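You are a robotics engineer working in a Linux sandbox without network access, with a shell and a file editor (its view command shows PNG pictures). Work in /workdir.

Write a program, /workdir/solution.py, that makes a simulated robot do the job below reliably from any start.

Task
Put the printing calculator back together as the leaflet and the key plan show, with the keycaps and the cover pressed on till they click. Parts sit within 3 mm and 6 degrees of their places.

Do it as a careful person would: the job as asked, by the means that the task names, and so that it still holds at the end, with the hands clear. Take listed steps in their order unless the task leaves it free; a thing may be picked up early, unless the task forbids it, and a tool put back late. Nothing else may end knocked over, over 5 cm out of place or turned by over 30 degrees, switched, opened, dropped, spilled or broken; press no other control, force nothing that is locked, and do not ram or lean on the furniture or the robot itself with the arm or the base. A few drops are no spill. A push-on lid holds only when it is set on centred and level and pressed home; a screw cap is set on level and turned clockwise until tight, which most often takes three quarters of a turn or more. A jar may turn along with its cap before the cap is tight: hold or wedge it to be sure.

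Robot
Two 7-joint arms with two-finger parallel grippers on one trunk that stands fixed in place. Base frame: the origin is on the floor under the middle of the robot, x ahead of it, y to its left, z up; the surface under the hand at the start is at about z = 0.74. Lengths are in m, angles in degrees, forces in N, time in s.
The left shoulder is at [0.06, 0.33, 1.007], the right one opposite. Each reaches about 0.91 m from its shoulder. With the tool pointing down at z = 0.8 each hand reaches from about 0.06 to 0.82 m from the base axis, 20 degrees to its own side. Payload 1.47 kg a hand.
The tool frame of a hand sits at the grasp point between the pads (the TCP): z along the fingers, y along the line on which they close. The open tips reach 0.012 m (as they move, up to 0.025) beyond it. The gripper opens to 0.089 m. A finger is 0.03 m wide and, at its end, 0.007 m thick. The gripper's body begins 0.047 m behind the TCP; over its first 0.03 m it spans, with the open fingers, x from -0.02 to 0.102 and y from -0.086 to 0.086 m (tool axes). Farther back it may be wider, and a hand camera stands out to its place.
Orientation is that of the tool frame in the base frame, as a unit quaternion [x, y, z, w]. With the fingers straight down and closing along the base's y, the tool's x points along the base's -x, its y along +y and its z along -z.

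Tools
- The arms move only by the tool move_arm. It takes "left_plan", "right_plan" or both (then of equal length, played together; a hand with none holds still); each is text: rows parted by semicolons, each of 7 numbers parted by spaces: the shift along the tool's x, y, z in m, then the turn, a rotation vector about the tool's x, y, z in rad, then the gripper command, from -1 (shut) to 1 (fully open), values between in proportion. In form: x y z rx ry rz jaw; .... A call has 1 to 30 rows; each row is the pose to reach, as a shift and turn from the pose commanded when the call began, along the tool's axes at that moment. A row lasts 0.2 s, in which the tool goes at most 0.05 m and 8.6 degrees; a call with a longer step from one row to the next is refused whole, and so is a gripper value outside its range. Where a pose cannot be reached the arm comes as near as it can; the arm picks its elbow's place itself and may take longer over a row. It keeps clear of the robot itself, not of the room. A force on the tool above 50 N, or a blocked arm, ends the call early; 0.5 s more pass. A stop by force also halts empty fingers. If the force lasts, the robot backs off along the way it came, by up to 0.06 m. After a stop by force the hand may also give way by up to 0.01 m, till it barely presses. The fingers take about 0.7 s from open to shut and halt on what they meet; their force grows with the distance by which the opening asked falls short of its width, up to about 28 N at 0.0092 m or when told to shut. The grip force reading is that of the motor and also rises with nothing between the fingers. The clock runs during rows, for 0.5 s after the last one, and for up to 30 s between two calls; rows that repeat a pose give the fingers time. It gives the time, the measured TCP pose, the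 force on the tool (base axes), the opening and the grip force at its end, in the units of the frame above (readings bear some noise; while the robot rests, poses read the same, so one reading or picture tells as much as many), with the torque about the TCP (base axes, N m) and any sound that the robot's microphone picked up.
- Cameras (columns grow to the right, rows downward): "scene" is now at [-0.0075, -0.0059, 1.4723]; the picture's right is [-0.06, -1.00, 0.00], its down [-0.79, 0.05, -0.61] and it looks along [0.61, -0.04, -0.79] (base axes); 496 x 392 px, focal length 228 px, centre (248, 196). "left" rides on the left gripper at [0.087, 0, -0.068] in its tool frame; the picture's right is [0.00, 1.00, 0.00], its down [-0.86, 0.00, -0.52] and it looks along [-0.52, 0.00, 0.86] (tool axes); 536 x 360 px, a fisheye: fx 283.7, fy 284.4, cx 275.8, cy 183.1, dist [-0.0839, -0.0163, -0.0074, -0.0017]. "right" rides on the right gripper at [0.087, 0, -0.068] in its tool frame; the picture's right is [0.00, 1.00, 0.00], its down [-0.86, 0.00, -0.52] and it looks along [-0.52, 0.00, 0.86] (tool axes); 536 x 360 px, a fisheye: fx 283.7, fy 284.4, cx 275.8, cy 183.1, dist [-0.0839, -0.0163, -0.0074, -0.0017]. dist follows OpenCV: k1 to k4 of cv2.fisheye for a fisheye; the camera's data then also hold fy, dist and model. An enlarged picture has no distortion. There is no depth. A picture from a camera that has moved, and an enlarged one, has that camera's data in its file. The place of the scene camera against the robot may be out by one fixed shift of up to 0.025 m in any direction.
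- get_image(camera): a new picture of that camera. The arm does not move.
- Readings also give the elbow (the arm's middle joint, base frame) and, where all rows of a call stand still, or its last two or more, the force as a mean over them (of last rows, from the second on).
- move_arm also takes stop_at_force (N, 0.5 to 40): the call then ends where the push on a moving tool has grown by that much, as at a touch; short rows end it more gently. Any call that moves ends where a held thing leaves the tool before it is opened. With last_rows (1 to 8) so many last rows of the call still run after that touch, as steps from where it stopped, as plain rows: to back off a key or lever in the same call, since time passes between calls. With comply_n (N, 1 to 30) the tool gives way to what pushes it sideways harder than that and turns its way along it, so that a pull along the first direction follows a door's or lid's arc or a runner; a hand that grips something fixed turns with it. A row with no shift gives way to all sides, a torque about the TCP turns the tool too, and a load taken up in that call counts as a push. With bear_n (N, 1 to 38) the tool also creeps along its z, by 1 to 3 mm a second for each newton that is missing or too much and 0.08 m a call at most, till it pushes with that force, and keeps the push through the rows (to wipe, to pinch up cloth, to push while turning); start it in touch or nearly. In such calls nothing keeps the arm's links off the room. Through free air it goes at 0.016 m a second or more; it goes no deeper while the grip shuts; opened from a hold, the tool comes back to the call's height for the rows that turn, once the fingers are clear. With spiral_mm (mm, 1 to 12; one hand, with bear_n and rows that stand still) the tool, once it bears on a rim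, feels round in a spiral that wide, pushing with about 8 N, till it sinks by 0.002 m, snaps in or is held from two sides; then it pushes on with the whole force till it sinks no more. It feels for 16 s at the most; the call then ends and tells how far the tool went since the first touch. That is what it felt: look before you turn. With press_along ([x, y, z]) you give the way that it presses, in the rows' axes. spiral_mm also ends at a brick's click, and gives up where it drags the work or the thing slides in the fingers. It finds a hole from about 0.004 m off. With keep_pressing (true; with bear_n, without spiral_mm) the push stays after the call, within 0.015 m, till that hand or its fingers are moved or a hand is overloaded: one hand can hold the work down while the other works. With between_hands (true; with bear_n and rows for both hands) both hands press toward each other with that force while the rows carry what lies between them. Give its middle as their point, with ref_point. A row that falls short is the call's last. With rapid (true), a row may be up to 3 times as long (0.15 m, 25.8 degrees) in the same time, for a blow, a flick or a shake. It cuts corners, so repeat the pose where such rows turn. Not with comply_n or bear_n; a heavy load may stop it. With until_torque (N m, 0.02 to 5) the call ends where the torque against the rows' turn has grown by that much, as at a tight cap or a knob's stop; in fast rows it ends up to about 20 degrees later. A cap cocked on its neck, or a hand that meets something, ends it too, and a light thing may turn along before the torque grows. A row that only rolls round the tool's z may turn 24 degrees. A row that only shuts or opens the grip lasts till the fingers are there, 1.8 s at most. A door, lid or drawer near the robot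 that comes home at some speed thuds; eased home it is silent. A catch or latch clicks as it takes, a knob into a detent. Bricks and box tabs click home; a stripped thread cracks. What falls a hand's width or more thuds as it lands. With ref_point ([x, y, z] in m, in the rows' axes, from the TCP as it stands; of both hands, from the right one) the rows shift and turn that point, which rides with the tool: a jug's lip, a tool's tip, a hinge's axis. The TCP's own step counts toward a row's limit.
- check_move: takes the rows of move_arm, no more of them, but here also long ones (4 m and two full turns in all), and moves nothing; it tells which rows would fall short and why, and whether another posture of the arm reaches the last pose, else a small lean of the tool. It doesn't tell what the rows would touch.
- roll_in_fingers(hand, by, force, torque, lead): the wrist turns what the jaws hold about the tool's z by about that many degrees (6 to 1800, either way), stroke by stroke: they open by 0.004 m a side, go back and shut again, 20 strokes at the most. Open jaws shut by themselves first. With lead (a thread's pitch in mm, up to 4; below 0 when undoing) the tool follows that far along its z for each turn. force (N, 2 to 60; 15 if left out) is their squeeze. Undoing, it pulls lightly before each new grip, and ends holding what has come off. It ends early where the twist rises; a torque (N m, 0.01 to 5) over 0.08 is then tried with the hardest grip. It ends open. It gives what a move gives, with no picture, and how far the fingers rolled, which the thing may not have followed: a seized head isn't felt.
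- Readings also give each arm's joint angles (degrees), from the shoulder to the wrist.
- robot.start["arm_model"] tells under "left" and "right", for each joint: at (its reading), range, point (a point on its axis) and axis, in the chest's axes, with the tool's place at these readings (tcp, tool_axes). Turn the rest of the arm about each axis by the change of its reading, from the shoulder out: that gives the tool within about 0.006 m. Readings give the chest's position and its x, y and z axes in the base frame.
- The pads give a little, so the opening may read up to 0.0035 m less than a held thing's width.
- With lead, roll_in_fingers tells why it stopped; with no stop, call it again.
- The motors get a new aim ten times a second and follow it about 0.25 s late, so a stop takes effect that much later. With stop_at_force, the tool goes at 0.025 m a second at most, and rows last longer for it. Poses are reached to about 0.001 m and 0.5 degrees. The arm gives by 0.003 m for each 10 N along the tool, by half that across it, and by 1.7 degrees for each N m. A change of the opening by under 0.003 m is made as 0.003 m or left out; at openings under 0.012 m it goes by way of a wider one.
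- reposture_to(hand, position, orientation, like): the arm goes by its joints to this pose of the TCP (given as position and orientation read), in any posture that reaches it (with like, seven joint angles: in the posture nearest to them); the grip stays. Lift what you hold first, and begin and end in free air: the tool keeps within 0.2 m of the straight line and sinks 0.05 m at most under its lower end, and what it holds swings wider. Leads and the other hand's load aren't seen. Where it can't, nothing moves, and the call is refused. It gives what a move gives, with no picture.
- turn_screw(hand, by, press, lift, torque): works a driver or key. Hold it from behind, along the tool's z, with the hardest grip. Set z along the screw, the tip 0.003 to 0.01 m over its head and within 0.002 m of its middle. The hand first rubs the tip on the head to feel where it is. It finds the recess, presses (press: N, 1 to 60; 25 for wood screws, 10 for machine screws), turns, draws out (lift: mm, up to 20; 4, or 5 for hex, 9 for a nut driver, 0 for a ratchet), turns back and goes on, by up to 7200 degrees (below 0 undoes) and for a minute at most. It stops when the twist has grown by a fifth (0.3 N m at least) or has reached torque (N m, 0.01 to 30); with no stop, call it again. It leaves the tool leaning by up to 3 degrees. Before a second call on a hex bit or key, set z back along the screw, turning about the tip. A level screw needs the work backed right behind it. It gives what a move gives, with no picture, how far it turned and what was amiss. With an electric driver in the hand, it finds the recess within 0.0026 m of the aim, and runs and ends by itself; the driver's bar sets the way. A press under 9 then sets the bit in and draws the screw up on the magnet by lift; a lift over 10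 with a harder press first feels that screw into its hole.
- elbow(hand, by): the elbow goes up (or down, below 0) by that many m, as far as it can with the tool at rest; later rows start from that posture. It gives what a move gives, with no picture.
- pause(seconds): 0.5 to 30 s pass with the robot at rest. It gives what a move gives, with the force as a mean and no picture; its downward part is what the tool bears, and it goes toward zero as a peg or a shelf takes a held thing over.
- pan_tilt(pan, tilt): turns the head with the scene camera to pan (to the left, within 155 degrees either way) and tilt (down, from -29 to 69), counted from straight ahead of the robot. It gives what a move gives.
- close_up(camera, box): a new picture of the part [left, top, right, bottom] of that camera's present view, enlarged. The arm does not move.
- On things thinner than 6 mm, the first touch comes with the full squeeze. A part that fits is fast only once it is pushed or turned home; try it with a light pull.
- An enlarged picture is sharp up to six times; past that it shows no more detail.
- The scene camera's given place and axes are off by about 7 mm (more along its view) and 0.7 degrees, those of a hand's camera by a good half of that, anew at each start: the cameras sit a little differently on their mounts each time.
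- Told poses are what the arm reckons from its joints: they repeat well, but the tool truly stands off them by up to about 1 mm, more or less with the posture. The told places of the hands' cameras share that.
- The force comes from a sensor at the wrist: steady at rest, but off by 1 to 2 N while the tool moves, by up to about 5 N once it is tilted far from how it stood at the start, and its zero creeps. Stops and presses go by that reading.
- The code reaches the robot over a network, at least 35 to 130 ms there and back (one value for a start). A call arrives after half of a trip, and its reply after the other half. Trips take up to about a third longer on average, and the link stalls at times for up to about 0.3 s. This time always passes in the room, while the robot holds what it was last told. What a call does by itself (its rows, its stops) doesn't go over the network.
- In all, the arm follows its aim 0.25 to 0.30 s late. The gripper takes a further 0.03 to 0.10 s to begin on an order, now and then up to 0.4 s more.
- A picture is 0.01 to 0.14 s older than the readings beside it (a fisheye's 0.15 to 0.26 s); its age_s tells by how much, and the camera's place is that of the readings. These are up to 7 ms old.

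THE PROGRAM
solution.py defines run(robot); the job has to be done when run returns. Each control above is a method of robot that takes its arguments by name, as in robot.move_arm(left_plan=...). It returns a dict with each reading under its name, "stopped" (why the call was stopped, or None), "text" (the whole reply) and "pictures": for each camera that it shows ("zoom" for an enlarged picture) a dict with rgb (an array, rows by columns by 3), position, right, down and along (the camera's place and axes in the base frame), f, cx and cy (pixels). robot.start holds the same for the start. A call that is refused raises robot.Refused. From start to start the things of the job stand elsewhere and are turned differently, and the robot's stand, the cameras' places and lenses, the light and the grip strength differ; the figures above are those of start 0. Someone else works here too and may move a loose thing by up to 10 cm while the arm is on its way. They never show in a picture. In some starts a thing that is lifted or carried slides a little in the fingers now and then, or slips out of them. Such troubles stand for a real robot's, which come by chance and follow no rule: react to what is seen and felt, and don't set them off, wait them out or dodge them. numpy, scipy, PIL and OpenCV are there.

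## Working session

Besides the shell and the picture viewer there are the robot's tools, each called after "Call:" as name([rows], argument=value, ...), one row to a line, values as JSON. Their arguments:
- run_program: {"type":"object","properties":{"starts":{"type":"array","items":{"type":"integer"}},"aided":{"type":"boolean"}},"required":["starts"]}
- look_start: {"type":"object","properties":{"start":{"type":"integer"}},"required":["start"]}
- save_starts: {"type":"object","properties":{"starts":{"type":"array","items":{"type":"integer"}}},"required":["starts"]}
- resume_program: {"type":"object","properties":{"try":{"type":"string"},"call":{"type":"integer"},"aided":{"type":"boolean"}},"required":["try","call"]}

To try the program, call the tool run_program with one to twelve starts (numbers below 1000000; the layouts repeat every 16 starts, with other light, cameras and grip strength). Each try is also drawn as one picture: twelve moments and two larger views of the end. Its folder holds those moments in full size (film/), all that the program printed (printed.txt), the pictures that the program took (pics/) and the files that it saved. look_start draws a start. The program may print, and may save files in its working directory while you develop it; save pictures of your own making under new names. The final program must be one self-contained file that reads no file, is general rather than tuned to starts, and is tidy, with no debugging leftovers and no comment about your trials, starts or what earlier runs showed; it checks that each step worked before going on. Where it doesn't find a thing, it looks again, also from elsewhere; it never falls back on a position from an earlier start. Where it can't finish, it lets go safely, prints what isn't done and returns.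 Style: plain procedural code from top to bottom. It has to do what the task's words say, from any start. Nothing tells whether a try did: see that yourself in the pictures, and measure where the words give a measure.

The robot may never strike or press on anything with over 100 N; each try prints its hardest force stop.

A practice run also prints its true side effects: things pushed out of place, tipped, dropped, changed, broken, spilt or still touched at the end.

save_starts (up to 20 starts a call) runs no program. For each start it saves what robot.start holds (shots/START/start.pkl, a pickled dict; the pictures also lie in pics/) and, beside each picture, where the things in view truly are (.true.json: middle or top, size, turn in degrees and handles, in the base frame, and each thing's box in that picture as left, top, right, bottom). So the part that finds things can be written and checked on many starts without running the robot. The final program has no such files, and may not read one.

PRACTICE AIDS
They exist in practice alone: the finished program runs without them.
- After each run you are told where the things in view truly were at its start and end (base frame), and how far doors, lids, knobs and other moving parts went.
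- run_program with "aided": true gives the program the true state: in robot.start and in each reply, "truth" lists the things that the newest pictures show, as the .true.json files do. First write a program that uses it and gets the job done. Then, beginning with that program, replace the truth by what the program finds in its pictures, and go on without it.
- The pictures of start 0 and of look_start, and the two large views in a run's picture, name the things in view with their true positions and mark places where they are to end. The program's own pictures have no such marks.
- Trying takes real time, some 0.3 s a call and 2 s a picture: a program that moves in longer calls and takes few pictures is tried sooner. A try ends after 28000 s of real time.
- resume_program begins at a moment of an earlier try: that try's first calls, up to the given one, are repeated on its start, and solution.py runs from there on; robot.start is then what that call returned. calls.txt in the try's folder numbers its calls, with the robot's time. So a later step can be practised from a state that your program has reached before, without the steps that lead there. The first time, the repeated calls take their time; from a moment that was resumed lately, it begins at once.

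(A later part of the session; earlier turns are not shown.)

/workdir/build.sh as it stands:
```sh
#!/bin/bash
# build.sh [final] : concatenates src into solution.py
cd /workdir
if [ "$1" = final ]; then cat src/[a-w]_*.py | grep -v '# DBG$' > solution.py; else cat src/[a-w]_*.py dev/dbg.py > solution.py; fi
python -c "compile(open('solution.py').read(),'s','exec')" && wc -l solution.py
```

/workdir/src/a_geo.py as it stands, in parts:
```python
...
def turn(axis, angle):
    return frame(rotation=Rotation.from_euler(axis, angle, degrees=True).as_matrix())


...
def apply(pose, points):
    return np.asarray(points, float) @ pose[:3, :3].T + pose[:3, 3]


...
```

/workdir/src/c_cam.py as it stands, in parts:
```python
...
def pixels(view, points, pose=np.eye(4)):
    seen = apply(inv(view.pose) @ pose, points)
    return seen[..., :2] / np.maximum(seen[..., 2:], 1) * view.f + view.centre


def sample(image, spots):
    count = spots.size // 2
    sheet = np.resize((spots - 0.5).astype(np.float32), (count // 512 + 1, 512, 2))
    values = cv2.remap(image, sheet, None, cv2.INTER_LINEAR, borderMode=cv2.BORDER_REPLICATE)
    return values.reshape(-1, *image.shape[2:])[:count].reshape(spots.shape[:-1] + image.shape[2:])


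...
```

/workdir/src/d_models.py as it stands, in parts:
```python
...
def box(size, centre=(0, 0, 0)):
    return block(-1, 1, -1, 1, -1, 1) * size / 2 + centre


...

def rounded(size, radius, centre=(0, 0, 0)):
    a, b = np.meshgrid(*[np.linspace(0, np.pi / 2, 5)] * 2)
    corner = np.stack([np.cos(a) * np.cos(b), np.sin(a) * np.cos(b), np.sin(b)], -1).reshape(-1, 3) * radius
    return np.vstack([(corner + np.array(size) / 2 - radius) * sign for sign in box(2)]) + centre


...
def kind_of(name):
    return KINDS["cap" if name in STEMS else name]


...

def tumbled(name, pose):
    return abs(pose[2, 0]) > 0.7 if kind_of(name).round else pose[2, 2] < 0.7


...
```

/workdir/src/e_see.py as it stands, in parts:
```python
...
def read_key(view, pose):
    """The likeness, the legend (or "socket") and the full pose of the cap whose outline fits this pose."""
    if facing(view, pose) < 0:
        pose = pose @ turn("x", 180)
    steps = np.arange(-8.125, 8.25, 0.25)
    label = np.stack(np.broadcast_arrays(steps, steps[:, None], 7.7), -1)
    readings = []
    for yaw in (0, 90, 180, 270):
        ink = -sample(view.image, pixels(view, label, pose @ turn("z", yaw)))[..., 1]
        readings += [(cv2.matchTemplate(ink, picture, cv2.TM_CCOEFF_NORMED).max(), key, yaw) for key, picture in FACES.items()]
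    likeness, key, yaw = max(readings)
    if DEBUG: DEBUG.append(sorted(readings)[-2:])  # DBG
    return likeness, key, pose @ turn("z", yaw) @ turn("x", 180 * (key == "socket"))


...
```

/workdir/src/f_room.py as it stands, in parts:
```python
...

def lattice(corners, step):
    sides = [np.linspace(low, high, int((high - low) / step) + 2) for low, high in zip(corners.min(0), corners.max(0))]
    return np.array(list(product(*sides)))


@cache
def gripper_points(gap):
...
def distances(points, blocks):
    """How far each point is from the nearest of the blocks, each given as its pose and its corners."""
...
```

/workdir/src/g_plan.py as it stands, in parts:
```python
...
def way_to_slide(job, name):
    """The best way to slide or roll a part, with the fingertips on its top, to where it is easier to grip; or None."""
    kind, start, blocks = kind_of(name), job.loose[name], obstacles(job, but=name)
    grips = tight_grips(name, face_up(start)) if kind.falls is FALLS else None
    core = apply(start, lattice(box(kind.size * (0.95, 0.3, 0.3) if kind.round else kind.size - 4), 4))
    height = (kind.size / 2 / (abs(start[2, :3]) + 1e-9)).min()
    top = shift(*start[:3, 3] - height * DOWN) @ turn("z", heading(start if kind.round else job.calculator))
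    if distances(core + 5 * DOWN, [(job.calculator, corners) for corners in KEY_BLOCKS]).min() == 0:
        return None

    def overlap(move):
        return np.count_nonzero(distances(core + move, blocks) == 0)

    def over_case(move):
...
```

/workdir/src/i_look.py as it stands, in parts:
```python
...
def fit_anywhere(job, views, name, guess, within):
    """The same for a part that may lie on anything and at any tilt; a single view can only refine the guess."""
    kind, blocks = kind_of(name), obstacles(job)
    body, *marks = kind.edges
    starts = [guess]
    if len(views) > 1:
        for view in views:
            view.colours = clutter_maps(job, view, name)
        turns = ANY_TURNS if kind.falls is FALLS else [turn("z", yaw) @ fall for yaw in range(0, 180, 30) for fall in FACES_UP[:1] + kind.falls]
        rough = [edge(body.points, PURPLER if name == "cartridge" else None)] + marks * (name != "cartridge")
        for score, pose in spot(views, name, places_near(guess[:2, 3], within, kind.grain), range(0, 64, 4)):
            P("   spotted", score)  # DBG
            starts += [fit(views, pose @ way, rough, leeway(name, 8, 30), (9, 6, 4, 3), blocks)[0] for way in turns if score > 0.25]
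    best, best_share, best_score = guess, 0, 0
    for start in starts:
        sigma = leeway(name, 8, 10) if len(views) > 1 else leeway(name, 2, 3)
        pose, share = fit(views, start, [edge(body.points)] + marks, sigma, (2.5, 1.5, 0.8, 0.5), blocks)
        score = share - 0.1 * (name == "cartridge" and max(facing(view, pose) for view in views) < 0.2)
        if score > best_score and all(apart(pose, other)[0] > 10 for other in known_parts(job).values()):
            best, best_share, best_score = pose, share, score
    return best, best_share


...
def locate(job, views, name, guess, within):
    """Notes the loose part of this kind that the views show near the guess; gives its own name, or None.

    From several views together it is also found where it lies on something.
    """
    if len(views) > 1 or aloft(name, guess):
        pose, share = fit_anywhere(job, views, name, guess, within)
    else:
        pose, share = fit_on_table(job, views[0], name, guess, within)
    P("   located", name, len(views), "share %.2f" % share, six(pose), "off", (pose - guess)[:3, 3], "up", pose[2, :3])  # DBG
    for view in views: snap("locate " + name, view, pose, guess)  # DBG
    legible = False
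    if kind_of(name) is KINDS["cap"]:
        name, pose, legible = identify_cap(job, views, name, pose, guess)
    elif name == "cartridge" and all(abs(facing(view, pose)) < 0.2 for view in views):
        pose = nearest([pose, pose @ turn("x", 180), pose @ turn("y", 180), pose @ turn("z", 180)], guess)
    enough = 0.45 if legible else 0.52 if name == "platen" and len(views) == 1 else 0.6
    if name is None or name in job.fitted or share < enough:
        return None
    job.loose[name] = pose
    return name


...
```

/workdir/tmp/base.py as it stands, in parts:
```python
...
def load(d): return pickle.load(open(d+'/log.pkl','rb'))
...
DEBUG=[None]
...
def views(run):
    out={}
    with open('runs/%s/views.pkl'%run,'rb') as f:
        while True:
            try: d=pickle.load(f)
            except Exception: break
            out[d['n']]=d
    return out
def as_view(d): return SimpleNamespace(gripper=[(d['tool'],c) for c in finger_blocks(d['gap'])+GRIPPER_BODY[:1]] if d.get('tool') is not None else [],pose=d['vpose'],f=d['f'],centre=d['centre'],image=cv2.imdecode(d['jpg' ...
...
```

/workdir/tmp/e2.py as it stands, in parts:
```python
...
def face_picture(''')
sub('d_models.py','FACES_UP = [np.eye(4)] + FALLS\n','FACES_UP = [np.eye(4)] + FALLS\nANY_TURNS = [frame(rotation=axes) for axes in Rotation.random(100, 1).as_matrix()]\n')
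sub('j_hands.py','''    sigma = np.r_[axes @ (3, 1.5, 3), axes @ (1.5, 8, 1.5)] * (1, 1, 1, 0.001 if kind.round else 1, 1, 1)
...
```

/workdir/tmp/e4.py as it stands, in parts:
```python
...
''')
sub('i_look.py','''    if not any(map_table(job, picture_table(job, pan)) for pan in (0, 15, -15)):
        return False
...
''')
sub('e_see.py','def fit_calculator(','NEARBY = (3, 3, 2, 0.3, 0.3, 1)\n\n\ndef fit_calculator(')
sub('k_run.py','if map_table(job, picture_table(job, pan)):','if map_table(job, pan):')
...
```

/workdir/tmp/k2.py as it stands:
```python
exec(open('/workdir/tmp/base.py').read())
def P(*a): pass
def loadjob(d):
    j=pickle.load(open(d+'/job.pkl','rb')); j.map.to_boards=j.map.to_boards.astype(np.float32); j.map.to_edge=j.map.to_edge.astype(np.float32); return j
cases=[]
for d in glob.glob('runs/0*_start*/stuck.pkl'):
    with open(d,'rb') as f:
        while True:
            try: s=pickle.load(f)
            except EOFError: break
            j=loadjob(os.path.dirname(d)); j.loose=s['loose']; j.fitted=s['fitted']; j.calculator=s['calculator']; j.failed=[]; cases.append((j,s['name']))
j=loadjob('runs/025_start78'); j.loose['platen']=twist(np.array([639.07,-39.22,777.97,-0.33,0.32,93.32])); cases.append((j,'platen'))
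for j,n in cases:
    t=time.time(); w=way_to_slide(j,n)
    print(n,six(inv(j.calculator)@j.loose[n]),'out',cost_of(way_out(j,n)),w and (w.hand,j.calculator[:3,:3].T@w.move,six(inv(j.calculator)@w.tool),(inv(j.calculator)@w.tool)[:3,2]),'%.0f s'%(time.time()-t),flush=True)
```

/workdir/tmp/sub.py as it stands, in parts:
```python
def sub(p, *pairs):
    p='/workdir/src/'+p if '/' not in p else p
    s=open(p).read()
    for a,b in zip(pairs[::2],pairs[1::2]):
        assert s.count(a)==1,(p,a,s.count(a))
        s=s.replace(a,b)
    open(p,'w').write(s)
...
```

View /workdir/tmp/a.png

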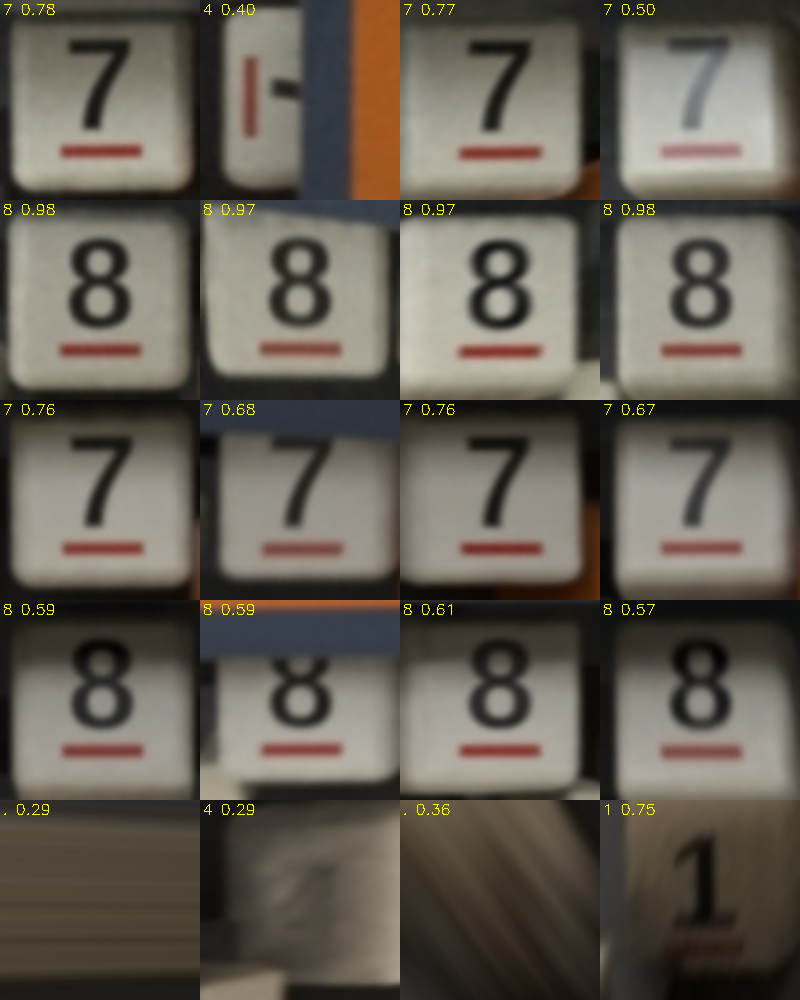

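```bash
cd /workdir && python - <<'E'
import sys; sys.path.insert(0,'tmp')
from sub import *
sub('e_see.py','''        ink = -sample(view.image, pixels(view, label, pose @ turn("z", yaw)))[..., 1]
''','''        green = sample(view.image, pixels(view, label, pose @ turn("z", yaw)))[..., 1] + 5
        ink = 1 - green / cv2.morphologyEx(green, cv2.MORPH_CLOSE, np.ones((31, 31)))
''')
sub('d_models.py','''def tumbled(name, pose):''','''def core_of(name):
    """Points that lie well inside the part."""
    kind = kind_of(name)
    return lattice(box(kind.size * (0.95, 0.3, 0.3) if kind.round else kind.size - 4), 4)


def tumbled(name, pose):''','''def rounded(size''','''def lattice(corners, step):
    sides = [np.linspace(low, high, int((high - low) / step) + 2) for low, high in zip(corners.min(0), corners.max(0))]
    return np.array(list(product(*sides)))


def rounded(size''')
sub('f_room.py','''def lattice(corners, step):
    sides = [np.linspace(low, high, int((high - low) / step) + 2) for low, high in zip(corners.min(0), corners.max(0))]
    return np.array(list(product(*sides)))


''','')
sub('g_plan.py','''    core = apply(start, lattice(box(kind.size * (0.95, 0.3, 0.3) if kind.round else kind.size - 4), 4))
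''','''    core = apply(start, core_of(name))
''')
sub('i_look.py','''        if score > best_score and all(apart''','''        buried = kind.round and np.mean(distances(apply(pose, core_of(name)), blocks) == 0) > 0.25
        if score > best_score and not buried and all(apart''','0.52 if name == "platen" and len(views) == 1 else','0.52 if name == "platen" else')
E
cat > tmp/k6.py <<'E'
exec(open('/workdir/tmp/base.py').read())
import re
for run,cur,vs,pose in pickle.load(open('tmp/k5.pkl','rb')): print(run,cur,[('%.2f %s'%read_key(v,pose)[:2]) for v in vs])
rows=[]
for d in sorted(glob.glob('runs/02[1256]_start*')):
    run=d[5:]; V=views(run); L=open(d+'/out.txt').read().split('\n')
    for i,l in enumerate(L):
        m=re.match(r'   located (\S+) (\d) share (\S+)',l)
        if m and m[1] not in('platen','cover','roll','cartridge'):
            k=int(m[2]); r=re.match(r'   read (\S+) (\S+) ',L[i+1+k])
            if not r: continue
            ds=[V[int(re.search(r'#(\d+)',L[i+1+q])[1])] for q in range(k)]
            DEBUG[:]=[None]
            new=max((read_key(as_view(x),x['pose']) for x in ds),key=lambda r:r[0])
            rows.append((float(m[3]),float(r[2]),new[0],r[1]==new[1],run,ds[0]['n'],r[1],new[1],DEBUG[-1][1][0]-DEBUG[-1][0][0]))
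A=np.array([r[:4]+r[-1:] for r in rows],float); g=A[:,1]>0.85; print(len(A))
print('good: old',np.percentile(A[g,1],[0,1,10,50]),'new',np.percentile(A[g,2],[0,1,10,50]),'same',A[g,3].mean(),'margin',np.percentile(A[g,4],[0,1,10,50]))
b=A[:,0]<0.6; print('false: old',np.percentile(A[b&~g,1],[50,90,99,100]),'new',np.percentile(A[b&~g,2],[50,90,99,100]))
for r in rows:
    if (r[1]>0.85)!=(r[2]>0.85) or r[1]>0.85 and not r[3] or r[0]<0.6 and r[1]<0.85 and r[2]>0.65: print(r[4:8],np.round(r[:3],2))
E
timeout 570 python tmp/k6.py | cut -c1-150 | head -60
```

```text
026_start13 7 ['0.98 7', '0.47 1', '0.98 7', '0.65 7']
026_start13 8 ['0.98 8', '0.98 8', '0.98 8', '0.99 8']
026_start10 7 ['0.90 7', '0.81 7', '0.88 7', '0.81 7']
026_start10 8 ['0.96 8', '0.89 8', '0.98 8', '0.94 8']
025_start77 1 ['0.15 00', '0.47 .', '0.41 1', '0.86 1']
1314
good: old [0.86 0.89 0.96 0.99] new [0.94 0.96 0.98 0.99] same 1.0 margin [0.04 0.07 0.08 0.16]
false: old [0.23 0.45 0.55 0.6 ] new [0.25 0.5  0.65 0.7 ]
('021_start54', 19, '00', '00') [0.97 0.85 0.98]
('021_start59', 61, '8', '8') [0.88 0.83 0.96]
('022_start68', 79, '4', '4') [0.97 0.83 0.98]
('022_start69', 63, '9', '9') [0.93 0.8  0.95]
('022_start70', 66, '7', '7') [0.92 0.84 0.94]
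('022_start70', 148, '3', '3') [0.96 0.81 0.92]
('022_start80', 48, '7', '7') [0.88 0.85 0.96]
('025_start75', 57, '8', '8') [0.88 0.82 0.91]
('025_start77', 119, '1', '1') [0.94 0.76 0.86]
('025_start77', 132, '1', '1') [0.87 0.84 0.87]
('025_start77', 138, '1', '1') [0.83 0.84 0.85]
('025_start81', 98, '1', '1') [0.88 0.74 0.94]
('025_start86', 19, '00', '00') [0.93 0.8  0.97]
('025_start95', 64, '9', '9') [0.91 0.85 0.97]
('026_start10', 204, '7', '7') [0.84 0.76 0.92]
('026_start10', 221, '7', '7') [0.88 0.77 0.89]
('026_start10', 230, '7', '7') [0.84 0.76 0.9 ]
('026_start10', 239, '7', '7') [0.86 0.76 0.89]
('026_start10', 437, '8', 'socket') [0.44 0.38 0.67]
('026_start10', 523, 'socket', 'socket') [0.09 0.56 0.69]
('026_start10', 533, '4', 'socket') [0.34 0.48 0.7 ]
('026_start10', 569, '7', '7') [0.78 0.76 0.91]
('026_start10', 577, '8', '8') [0.76 0.61 0.98]
('026_start10', 594, '7', '7') [0.83 0.77 0.92]
('026_start10', 602, '8', '8') [0.77 0.61 0.94]
('026_start10', 611, '7', '7') [0.85 0.77 0.9 ]
('026_start10', 619, '8', '8') [0.82 0.61 0.95]
('026_start10', 628, '7', '7') [0.83 0.77 0.89]
('026_start10', 636, '8', '8') [0.82 0.61 0.98]
('026_start10', 939, 'socket', 'socket') [0.09 0.56 0.68]
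('026_start13', 89, '7', '7') [0.88 0.78 0.98]
('026_start13', 115, '7', '7') [0.83 0.78 0.98]
('026_start13', 140, '7', '7') [0.85 0.77 0.97]
('026_start15', 160, '9', '9') [0.85 0.82 0.95]
```

```bash
cd /workdir && ./build.sh && cat dev/x23.py >> solution.py; timeout 500 python tmp/k2.py
```

```text
1905 solution.py
platen [-23.94  51.3   37.62   0.58   0.16 178.66] out inf ('right', array([-0.16, -7.  ,  0.01]), array([-23.86,  54.85,  69.6 ,   2.1 , 179.98,  -0.15]), array([ 0., -0., -1.])) 24 s
9 [ 10.1  -14.55  40.24  89.06   9.36  -8.21] out inf ('right', array([ -0.  , -11.  ,   0.04]), array([  10.17,  -14.42,   73.4 ,   -0.  , -179.88,    0.36]), array([-0., -0., -1.])) 31 s
00 [ -19.72  -94.55   41.9  -104.43   61.82   92.74] out inf ('right', array([ 3.54, -3.54,  0.01]), array([-19.76, -94.53,  75.17,  -0.  , 179.94,  -0.04]), array([ 0., -0., -1.])) 10 s
. [-150.95  -87.97    7.9     0.21   -0.16  119.77] out 0.0901032428489052 None 2 s
9 [ -5.25  -7.7   38.99   8.35 125.71 120.33] out inf ('right', array([ 6.36, -6.36,  0.03]), array([  -5.37,  -16.84,   73.94,  122.1 , -122.13,   10.93]), array([ 0.  , -0.17, -0.98])) 30 s
platen [ -22.83   53.85   37.97    0.62    0.03 -172.51] out inf ('right', array([ 0.91, -6.94,  0.  ]), array([-23.28,  57.32,  69.96, 118.7 , 135.32,  -0.  ]), array([ 0., -0., -1.])) 19 s
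```

Call:
run_program(starts=[14,10,15,13])

```text
start 14: the program ran to its end; ended at 2555 s after 1643 calls; force stops 0; side effects: none; picture: runs/027_start14/film.png
truly, at the start (base frame, m): printing calculator middle [0.581, -0.058, 0.765], turned -94.0 degrees; platen roller middle [0.58, -0.289, 0.752], turned -154.0 degrees; ink cartridge middle [0.435, -0.205, 0.751], turned 2.0 degrees; tally roll middle [0.712, -0.214, 0.764], turned 13.0 degrees; number keycap middle [0.461, 0.312, 0.747], turned -147.0 degrees; number keycap middle [0.682, 0.343, 0.747], turned -103.0 degrees; number keycap middle [0.478, 0.086, 0.747], turned 37.0 degrees; number keycap middle [0.701, 0.218, 0.747], turned -169.0 degrees; number keycap middle [0.596, 0.067, 0.747], turned 24.0 degrees; number keycap middle [0.464, 0.161, 0.747], turned 168.0 degrees; number keycap middle [0.642, 0.197, 0.747], turned 12.0 degrees; number keycap middle [0.565, 0.281, 0.747], turned -33.0 degrees; number keycap middle [0.612, 0.246, 0.747], turned -145.0 degrees; number keycap middle [0.597, 0.131, 0.747], turned 175.0 degrees; number keycap middle [0.518, 0.262, 0.747], turned 75.0 degrees; number keycap middle [0.522, 0.131, 0.747], turned -160.0 degrees
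truly, at the end (base frame, m): printing calculator middle [0.58, -0.058, 0.765], turned -94.0 degrees; platen roller middle [0.639, -0.029, 0.778], turned -96.0 degrees; ink cartridge middle [0.608, -0.104, 0.781], turned 86.0 degrees; tally roll middle [0.676, -0.04, 0.794], turned 86.0 degrees; number keycap middle [0.535, -0.024, 0.78], turned -94.0 degrees; number keycap middle [0.682, 0.343, 0.747], turned -103.0 degrees; number keycap middle [0.478, 0.086, 0.747], turned 37.0 degrees; number keycap middle [0.562, -0.026, 0.78], turned -94.0 degrees; number keycap middle [0.596, 0.067, 0.747], turned 24.0 degrees; number keycap middle [0.564, 0.001, 0.78], turned -94.0 degrees; number keycap middle [0.642, 0.197, 0.747], turned 12.0 degrees; number keycap middle [0.537, 0.003, 0.78], turned -95.0 degrees; number keycap middle [0.56, -0.052, 0.78], turned -96.0 degrees; number keycap middle [0.597, 0.131, 0.747], turned 175.0 degrees; number keycap middle [0.518, 0.262, 0.747], turned 75.0 degrees; number keycap middle [0.522, 0.131, 0.747], turned -160.0 degrees
Not fitted: platen, cover, 6, 1, 2, 3, 0, 00, .

start 10: the program ran to its end; ended at 1759 s after 1089 calls; force stops 0; side effects: none; picture: runs/027_start10/film.png
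truly, at the start (base frame, m): printing calculator middle [0.53, -0.151, 0.765], turned 89.0 degrees; platen roller middle [0.343, -0.376, 0.748], turned -32.0 degrees; ink cartridge middle [0.522, -0.513, 0.751], turned 124.0 degrees; tally roll middle [0.447, -0.455, 0.767], turned -103.0 degrees; number keycap middle [0.507, 0.164, 0.747], turned -165.0 degrees; number keycap middle [0.495, 0.102, 0.747], turned -91.0 degrees; number keycap middle [0.651, 0.001, 0.747], turned -94.0 degrees; number keycap middle [0.532, 0.009, 0.747], turned 157.0 degrees; number keycap middle [0.423, -0.023, 0.747], turned -164.0 degrees; number keycap middle [0.547, 0.071, 0.747], turned -25.0 degrees; number keycap middle [0.68, 0.097, 0.747], turned 26.0 degrees; number keycap middle [0.346, -0.155, 0.747], turned -125.0 degrees; number keycap middle [0.414, 0.021, 0.747], turned 162.0 degrees; number keycap middle [0.46, 0.273, 0.747], turned -129.0 degrees; number keycap middle [0.442, 0.202, 0.747], turned -173.0 degrees; number keycap middle [0.652, 0.168, 0.747], turned 170.0 degrees
truly, at the end (base frame, m): printing calculator middle [0.53, -0.151, 0.765], turned 89.0 degrees; platen roller middle [0.499, -0.173, 0.784], turned 89.0 degrees; ink cartridge middle [0.499, -0.106, 0.781], turned -90.0 degrees; tally roll middle [0.435, -0.174, 0.794], turned -90.0 degrees; number keycap middle [0.578, -0.183, 0.78], turned 90.0 degrees; number keycap middle [0.495, 0.102, 0.747], turned -91.0 degrees; number keycap middle [0.651, 0.001, 0.747], turned -94.0 degrees; number keycap middle [0.551, -0.182, 0.78], turned 89.0 degrees; number keycap middle [0.423, -0.023, 0.747], turned -164.0 degrees; number keycap middle [0.55, -0.209, 0.78], turned 89.0 degrees; number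 keycap middle [0.68, 0.097, 0.747], turned 26.0 degrees; number keycap middle [0.577, -0.21, 0.78], turned 89.0 degrees; number keycap middle [0.551, -0.155, 0.78], turned 90.0 degrees; number keycap middle [0.46, 0.273, 0.747], turned -129.0 degrees; number keycap middle [0.442, 0.202, 0.747], turned -173.0 degrees; number keycap middle [0.652, 0.168, 0.747], turned 170.0 degrees
Not fitted: 6, 1, 2, 3, 0, 00, .

start 15: the program ran to its end; ended at 1747 s after 1125 calls; force stops 0; side effects: none; picture: runs/027_start15/film.png
truly, at the start (base frame, m): printing calculator middle [0.54, 0.064, 0.765], turned -176.0 degrees; platen roller middle [0.72, -0.096, 0.748], turned -156.0 degrees; ink cartridge middle [0.43, -0.149, 0.751], turned -91.0 degrees; tally roll middle [0.457, -0.247, 0.764], turned 102.0 degrees; number keycap middle [0.695, 0.003, 0.747], turned -65.0 degrees; number keycap middle [0.413, 0.185, 0.747], turned 150.0 degrees; number keycap middle [0.733, 0.232, 0.747], turned -129.0 degrees; number keycap middle [0.658, 0.354, 0.747], turned 160.0 degrees; number keycap middle [0.74, 0.302, 0.747], turned 170.0 degrees; number keycap middle [0.498, 0.333, 0.747], turned 156.0 degrees; number keycap middle [0.678, 0.206, 0.747], turned 128.0 degrees; number keycap middle [0.457, 0.271, 0.747], turned 106.0 degrees; number keycap middle [0.408, 0.0, 0.747], turned -107.0 degrees; number keycap middle [0.5, 0.261, 0.747], turned -89.0 degrees; number keycap middle [0.747, 0.138, 0.747], turned 134.0 degrees; number keycap middle [0.645, 0.277, 0.747], turned 26.0 degrees
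truly, at the end (base frame, m): printing calculator middle [0.541, 0.064, 0.765], turned -176.0 degrees; platen roller middle [0.577, 0.015, 0.778], turned 176.0 degrees; ink cartridge middle [0.499, 0.03, 0.781], turned -175.0 degrees; tally roll middle [0.572, -0.027, 0.794], turned -175.0 degrees; number keycap middle [0.568, 0.115, 0.78], turned -176.0 degrees; number keycap middle [0.413, 0.185, 0.747], turned 150.0 degrees; number keycap middle [0.733, 0.232, 0.747], turned -129.0 degrees; number keycap middle [0.57, 0.088, 0.78], turned -175.0 degrees; number keycap middle [0.597, 0.09, 0.78], turned -175.0 degrees; number keycap middle [0.678, 0.206, 0.747], turned 128.0 degrees; number keycap middle [0.595, 0.117, 0.78], turned -176.0 degrees; number keycap middle [0.543, 0.086, 0.78], turned -174.0 degrees; number keycap middle [0.5, 0.261, 0.747], turned -89.0 degrees; number keycap middle [0.747, 0.138, 0.747], turned 134.0 degrees; number keycap middle [0.645, 0.277, 0.747], turned 26.0 degrees; printer cover middle [0.735, -0.354, 0.754], turned -100.0 degrees
Not fitted: platen, cover, 6, 1, 2, 3, 0, 00, .

start 13: the program ran to its end; ended at 1421 s after 923 calls; force stops 1, the hardest at 114 N; side effects: none; picture: runs/027_start13/film.png
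truly, at the start (base frame, m): printing calculator middle [0.455, -0.059, 0.765], turned 70.0 degrees; platen roller middle [0.35, -0.253, 0.748], turned 10.0 degrees; ink cartridge middle [0.679, -0.246, 0.751], turned -86.0 degrees; tally roll middle [0.428, -0.529, 0.764], turned 160.0 degrees; number keycap middle [0.381, 0.198, 0.747], turned -160.0 degrees; number keycap middle [0.427, 0.15, 0.747], turned -47.0 degrees; number keycap middle [0.558, 0.087, 0.747], turned 179.0 degrees; number keycap middle [0.334, 0.228, 0.747], turned 0.0 degrees; number keycap middle [0.461, 0.198, 0.747], turned -120.0 degrees; number keycap middle [0.663, -0.027, 0.747], turned -14.0 degrees; number keycap middle [0.326, 0.147, 0.747], turned -90.0 degrees; number keycap middle [0.502, 0.185, 0.747], turned -136.0 degrees; number keycap middle [0.626, 0.233, 0.747], turned -141.0 degrees; number keycap middle [0.459, 0.111, 0.747], turned 106.0 degrees; number keycap middle [0.561, 0.155, 0.747], turned 79.0 degrees; number keycap middle [0.55, 0.222, 0.747], turned -67.0 degrees
truly, at the end (base frame, m): printing calculator middle [0.455, -0.059, 0.765], turned 70.0 degrees; platen roller middle [0.418, -0.07, 0.784], turned 70.0 degrees; ink cartridge middle [0.44, -0.007, 0.781], turned -109.0 degrees; tally roll middle [0.359, -0.049, 0.794], turned -110.0 degrees; number keycap middle [0.49, -0.104, 0.78], turned 71.0 degrees; number keycap middle [0.427, 0.15, 0.747], turned -47.0 degrees; number keycap middle [0.558, 0.087, 0.747], turned 179.0 degrees; number keycap middle [0.464, -0.095, 0.78], turned 70.0 degrees; number keycap middle [0.461, 0.198, 0.747], turned -120.0 degrees; number keycap middle [0.455, -0.121, 0.78], turned 73.0 degrees; number keycap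 middle [0.326, 0.147, 0.747], turned -90.0 degrees; number keycap middle [0.481, -0.13, 0.78], turned 70.0 degrees; number keycap middle [0.473, -0.07, 0.78], turned 70.0 degrees; number keycap middle [0.459, 0.111, 0.747], turned 106.0 degrees; number keycap middle [0.561, 0.155, 0.747], turned 79.0 degrees; number keycap middle [0.55, 0.222, 0.747], turned -67.0 degrees
Not fitted: 6, 1, 2, 3, 0, 00, .
```

```bash
cd /workdir && ls && ls runs | tail -20 && grep -n '!!STOP' runs/027_start13/out.txt; wc -l src/*.py
```

```text
build.sh
dev
old
pics
runs
shots
solution.py
src
start0
tmp
023_start4
024_start11
024_start2
025_start74
025_start75
025_start76
025_start77
025_start78
025_start79
025_start81
025_start86
025_start95
026_start10
026_start13
026_start14
026_start15
027_start10
027_start13
027_start14
027_start15
124:   !!STOP move_arm 260.8 stopped in row 2 (right hand): the force on the tool passed its limit at 114 N (the readings are from after the stop); the commanded pose is now the measured one [0.2302, 0.5793, 1.0099] [0.4012, -0.0619, 0.8116] [0.4, 0.4, 0.1] [0.3, -0.8, 1.9]
   75 src/a_geo.py
   97 src/b_arm.py
   77 src/c_cam.py
  211 src/d_models.py
  245 src/e_see.py
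  114 src/f_room.py
  217 src/g_plan.py
   69 src/h_survey.py
  291 src/i_look.py
  247 src/j_hands.py
  227 src/k_run.py
 1870 total
```

```bash
cd /workdir && cat src/b_arm.py && cat dev/dbg.py && cat dev/x23.py
```

```text
# ---------------------------------------------------------------- moving the arms

UPPER_ARM, FOREARM, WRIST_BEHIND, WRIST_BESIDE = 297.7, 351.2, 247.0, 76.0
SHOULDER_CRANK, ELBOW_CRANK = 10.2, 22.95
MOST_STRETCH, MOST_SPIN = 641.0, 158.0
FULL_GAP = 89.0
TRAVEL_HEIGHT = TABLE + 160
DOWN = np.array([0.0, 0.0, -1.0])


def tool_pose(job, hand):
    rotation = Rotation.from_quat(job.reading[hand + "_orientation"]).as_matrix()
    return frame(np.array(job.reading[hand + "_position"]) * 1000, rotation)


def finger_gap(job, hand):
    return job.reading[hand + "_finger_gap"] * 1000


def tip_length(gap):
    """How far the fingertips reach beyond the TCP at this opening."""
    return np.sqrt(50.3 ** 2 - ((gap - 21) / 2) ** 2) - 25.2


def wrist(job, hand, poses):
    """Distance from shoulder to wrist, and angle of the last joint, for each tool pose."""
    out = poses[..., :3, 3] - WRIST_BEHIND * poses[..., :3, 2] - job.shoulder[hand]
    x, y, z = np.einsum("...i,...ij->j...", out, poses[..., :3, :3])
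    return np.hypot(np.hypot(x, y) - WRIST_BESIDE, z), np.degrees(np.arctan2(y, x))


def reaches(job, hand, poses):
    stretch, spin = wrist(job, hand, poses)
    return (200 < stretch) & (stretch < MOST_STRETCH) & (abs(spin) < MOST_SPIN)


def tool_at(job, hand, position, pointing, spin):
    """The tool pose with this position, direction of the fingers and angle of the last joint."""
    z = unit(pointing)
    y = unit(np.cross(z, position - WRIST_BEHIND * z - job.shoulder[hand]))
    return frame(position, np.c_[np.cross(y, z), y, z]) @ turn("z", -spin)


def corner_angle(a, b, opposite):
    return np.degrees(np.arccos(np.clip((a * a + b * b - opposite ** 2) / (2 * a * b), -1, 1)))


def posture(job, hand, pose):
    """Joint angles near those that reach the pose with the elbow up and the wrist not flipped."""
    stretch, spin = wrist(job, hand, pose)
    x, y, z = apply(pose @ turn("z", spin), (-WRIST_BESIDE, 0, -WRIST_BEHIND)) - job.shoulder[hand]
    bearing, rise, lean = np.degrees(np.arctan2((y, z, pose[:2, 2] @ unit((x, y))), (x, np.hypot(x, y), -pose[2, 2])))
    shoulder = 90 - rise - corner_angle(UPPER_ARM, stretch, FOREARM) - SHOULDER_CRANK
    elbow = corner_angle(UPPER_ARM, FOREARM, stretch) - ELBOW_CRANK
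    return [-SIDE[hand] * bearing, shoulder, 0, 180 - elbow, 0, elbow - shoulder - lean, SIDE[hand] * spin]


def swing(job, hand, poses):
    """Takes the tool to the last of the poses by the arm's joints, or through all of them if that is refused."""
    goal = poses[-1]
    try:
        job.reading = job.robot.reposture_to(
            hand=hand, position=(goal[:3, 3] / 1000).tolist(), like=[float(v) for v in posture(job, hand, goal)],
            orientation=Rotation.from_matrix(goal[:3, :3]).as_quat().tolist())
    except job.robot.Refused:
        P("   REFUSED", goal[:3, 3], np.round(posture(job, hand, goal)), job.reading[hand + "_joint angles"])  # DBG
        return follow(job, hand, poses)
    job.aim[hand] = tool_pose(job, hand) if job.reading["stopped"] else goal
    if VERBOSE: P("   swing", hand[0], job.reading["time"], goal[:3, 3], np.round(posture(job, hand, goal)), np.round(job.reading[hand + "_joint angles"]), apart(goal, tool_pose(job, hand)))  # DBG
    return not job.reading["stopped"]


def follow(job, hand, poses, gap=None, pace=40.0, **options):
    """Moves the tool through the poses on straight lines; tells whether it arrived."""
    if gap is not None:
        job.gap[hand] = gap
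    jaw = job.gap[hand] / FULL_GAP * 2 - 1
    steps, last = [], job.aim[hand]
    for pose in poses:
        distance, angle = apart(last, pose)
        count = int(max(distance / pace, angle / 8)) + 1
        steps += [blend(last, pose, (i + 1) / count) for i in range(count)]
        last = pose
    steps += [last] * 2
    for first in range(0, len(steps), 21):
        batch = steps[first:first + 21]
        rows = [untwist(inv(job.aim[hand]) @ step) for step in batch]
        plan = "; ".join(" ".join(f"{v:.5f}" for v in (*row[:3] / 1000, *np.radians(row[3:]), jaw)) for row in rows)
        job.reading = job.robot.move_arm(**{hand + "_plan": plan}, **options)
        job.heard += str(job.reading.get("heard", ""))
        if job.reading["stopped"] or "out of reach" in job.reading["text"]:
            job.aim[hand] = tool_pose(job, hand)
            return False
        job.aim[hand] = batch[-1]
    return True


import pickle as _pk, time as _tm, os as _os, copy as _cp
np.set_printoptions(precision=2, suppress=True, linewidth=200, legacy='1.25')
DEBUG = []
_N = [0]
VERBOSE = False
def P(*a):
    with open('out.txt', 'a') as f: print(*a, file=f)
def six(T): return np.round(untwist(T), 2)
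def tell(job, h, tag='', text=False):
    r = job.reading
    P(tag, h[0], 't', r['time'], 'err', np.round((tool_pose(job, h) - job.aim[h])[:3, 3], 2), '%.2f' % apart(tool_pose(job, h), job.aim[h])[1], 'F', r[h + '_contact_force'], 'gap', r[h + '_finger_gap'], 'STOP' if r['stopped'] else '', 'REACH' if 'out of reach' in r['text'] else '', job.heard[-40:], 'q', np.round(r[h + '_joint angles']).astype(int).tolist() if VERBOSE else '')
    if text: P('      AT', tool_pose(job, h)[:3, 3], r[h + '_joint angles'], r['stopped'], r['text'][:300].replace('\n', ' | '))
def _jpg(im): return cv2.imencode('.jpg', np.clip(im + 0.5, 0, 255).astype(np.uint8)[..., ::-1], [cv2.IMWRITE_JPEG_QUALITY, 96, cv2.IMWRITE_JPEG_SAMPLING_FACTOR, cv2.IMWRITE_JPEG_SAMPLING_FACTOR_444])[1]
def snap(tag, view, pose, extra=None):
    _N[0] += 1
    P('      [#%d %s]' % (_N[0], tag))
    with open('views.pkl', 'ab') as f: _pk.dump(dict(n=_N[0], tag=tag, jpg=_jpg(view.image), vpose=view.pose, f=view.f, centre=view.centre, pose=pose, extra=extra), f)
def snap_map(job, top): snap('map', top, job.calculator, dict(job.loose))
def save(job):
    j = _cp.copy(job); j.robot = None; j.lens = {}; j.reading = {k: v for k, v in job.reading.items() if k != 'pictures'}
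    j.map = SimpleNamespace(pose=job.map.pose, f=job.map.f, centre=job.map.centre, to_boards=job.map.to_boards.astype(np.float16), to_edge=job.map.to_edge.astype(np.float16))
    _pk.dump(j, open('job.pkl', 'wb'))
class _Spy:
    def __init__(self, robot): self._r = robot; self.start = robot.start; self.Refused = robot.Refused
    def __getattr__(self, name):
        f = getattr(self._r, name)
        def g(**k):
            r = f(**k); s = r.get('stopped')
            if s and ('stop_at_force' not in k or ' 50' in str(s)): P('   !!STOP', name, r.get('time'), str(s)[:200], r.get('left_position'), r.get('right_position'), r.get('left_contact_force'), r.get('right_contact_force'))
            elif s and name == 'move_arm': P('      (stop %s)' % re.findall(r'[\d.]+ N', str(s))[:2])
            return r
        return g
import re
_run = run
def run(robot): return _run(_Spy(robot))


# test of the nudge: parts are let fall on purpose into narrow places on the calculator
_put_on = put_on
DROP = {'platen': (-23, 55, 62), '7': (11, -10, 62), '8': (-17.5, -9, 60), '9': (-17, -88, 60), '4': (10, -62, 60)}
def put_on(job, way):
    if way.name in DROP:
        x, y, z = DROP.pop(way.name)
        seat = inv(job.calculator) @ way.goal; seat[:3, 3] = x, y, z
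        tool = job.calculator @ seat @ inv(way.held)
        go(job, way.hand, shift(z=30) @ tool); lower(job, way.hand, shift(z=-20) @ tool, 4, pace=5)
        follow(job, way.hand, [], finger_gap(job, way.hand) + 5); job.robot.pause(seconds=1)
        follow(job, way.hand, [shift(z=40) @ job.aim[way.hand]], pace=15); follow(job, way.hand, [], 0)
        P('DROPPED', way.name)
        return False
    return _put_on(job, way)
LOST = []
ATTEMPTS = 4
def missing(job):
    return [name for name in SEATS if name not in job.fitted and name not in job.loose and name not in LOST]
def assemble(job):
    for name in list(SEATS)[:9]:
        if fit_part(job, name): job.fitted.append(name)
        else:
            P('GAVE UP', name, name in job.loose and (six(inv(job.calculator) @ job.loose[name]), job.loose[name][2, :3]))
            if name in job.loose:
                with open('stuck.pkl', 'ab') as f: _pk.dump(dict(name=name, loose=dict(job.loose), fitted=list(job.fitted), calculator=job.calculator), f)
            LOST.append(name)
```

```bash
cd /workdir && sed -n 85,150p runs/027_start13/out.txt | cut -c1-260
```

```text
===== platen 0 172.4
   plan platen right cost 0.6 [ -0.     0.    20.04   0.   180.     0.  ] [226.  -5.] [368.  34.] [418.1  -71.84 783.6 ]
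   spotted 0.9373264312744141
   located platen 1 share 0.78 [ 350.88 -253.34  748.11    0.     -0.03   10.38] off [-0.29 -1.05  0.1 ] up [ 0. -0.  1.]
      [#18 locate platen]
   down short 0.0 r t 184.6 err [0.43 0.94 0.05] 0.24 F [-0.2, 0.1, 0.5] gap 0.0239    q 
   shut r t 186.6 err [-0.47 -0.46  0.15] 0.24 F [0.0, -0.3, 0.3] gap 0.0156    q 
   lifted r t 189.4 err [-0.47 -0.46  0.35] 0.24 F [-0.3, -0.3, 0.1] gap 0.0156    q 
      (stop [])
DROPPED platen
   put down r t 204.3 err [ 0.4  0.  -0.1] 0.00 F [-0.1, -0.3, 0.3] gap 0.0    q 
      AT [395.9 -62.  847.6] [34.6, 2.7, 4.1, 135.4, -0.5, 41.7, -31.1] None time: 204.3 | left_position: [0.2301, 0.5793, 1.0099] | left_orientation: [0.887, 0.463, -0.002, -0.001] | left_contact_force: [0.2, 0.6, 0.2] | left_mean force: [0.08, 0.48, 0.17] | 
   FAILED platen
===== platen 1 204.3
   calculator found 0.8976190476190476
   rest 0.7572707533836365
survey: kept ['cover', 'roll', 'cartridge', '7', '1', '9', '8', '6', '5', '0', '3', '4', '00', '2', '.'] leads []
      [#19 map]
   on calculator platen [(0.75, [-26.0, 47.0, 43.0]), (0.64, [-53.0, -72.0, 43.0]), (0.62, [-40.0, 108.0, 43.0]), (0.56, [-49.0, -27.0, 43.0]), (0.5, [-4.0, -102.0, 43.0])]
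      [#20 search]
   calc share 0.92 change [ 0.02 -0.15  0.1  -0.01 -0.06 -0.08]
      [#21 calc]
   calc share 0.83 change [-0.23  0.2   0.23 -0.02 -0.21  0.07]
      [#22 calc]
   calc share 0.94 change [ 0.44 -0.26 -0.15 -0.01  0.02 -0.01]
      [#23 calc]
   calc share 0.82 change [-0.25  0.25  0.14 -0.1   0.06  0.01]
      [#24 calc]
   spotted 0.5733716636896133
   located platen 4 share 0.69 [392.71 -61.23 783.17  -0.25   0.36  70.19] off [-9.19  6.58  0.17] up [-0.01  0.    1.  ]
      [#25 locate platen]
      [#26 locate platen]
      [#27 locate platen]
      [#28 locate platen]
   plan platen right cost 3.5 [   0.     -0.     22.54 -180.      0.      0.  ] [397.  36.] [367.  34.] [417.9  -71.94 783.77]
   located platen 1 share 0.63 [392.   -61.08 783.59  -0.05   0.08  70.18] off [-0.72  0.15  0.43] up [-0.  0.  1.]
      [#29 locate platen]
   down short 0.0 r t 258.6 err [0.2  0.03 0.04] 0.21 F [0.0, -0.5, 0.4] gap 0.0239    q 
   shut r t 260.0 err [ 1.   -0.27  0.44] 0.27 F [2.4, -2.2, 1.0] gap 0.0123    q 
   !!STOP move_arm 260.8 stopped in row 2 (right hand): the force on the tool passed its limit at 114 N (the readings are from after the stop); the commanded pose is now the measured one [0.2302, 0.5793, 1.0099] [0.4012, -0.0619, 0.8116] [0.4, 0.4, 0.1] [0.3, 
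   FAILED platen
===== platen 2 262.6
   calculator found 0.9050632911392406
   rest 0.7573441863059998
survey: kept ['cover', 'roll', 'cartridge', '7', '1', '9', '8', '5', '0', '6', '3', '4', '00', '2', '.'] leads [('platen', [392.0, -61.0])]
      [#30 map]
   calc share 0.93 change [ 0.14 -0.12 -0.15  0.06 -0.06 -0.14]
      [#31 calc]
   calc share 0.85 change [-0.09  0.27  0.07  0.04 -0.08  0.07]
      [#32 calc]
   calc share 0.93 change [ 0.38 -0.05 -0.06  0.01  0.03 -0.02]
      [#33 calc]
   calc share 0.89 change [-0.28  0.37  0.15 -0.08  0.09 -0.02]
      [#34 calc]
   spotted 0.4617511108517647
   located platen 4 share 0.52 [391.93 -60.39 782.12  -0.79   1.14  70.49] off [-0.06  0.69 -1.47] up [-0.02  0.    1.  ]
      [#35 locate platen]
      [#36 locate platen]
      [#37 locate platen]
      [#38 locate platen]
   plan platen right cost 4.9 [ -12.     -0.     22.54 -180.      0.      0.  ] [391.  37.] [357.  35.] [417.5  -71.59 783.79]
   located platen 1 share 0.56 [391.6  -60.11 782.28  -0.95   1.36  70.49] off [-0.33  0.28  0.16] up [-0.03  0.    1.  ]
      [#39 locate platen]
      (stop [])
   down short 6.4 r t 315.6 err [0. 0. 0.] 0.00 F [0.1, 0.0, 1.2] gap 0.0236 STOP   q 
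   FAILED platen
```

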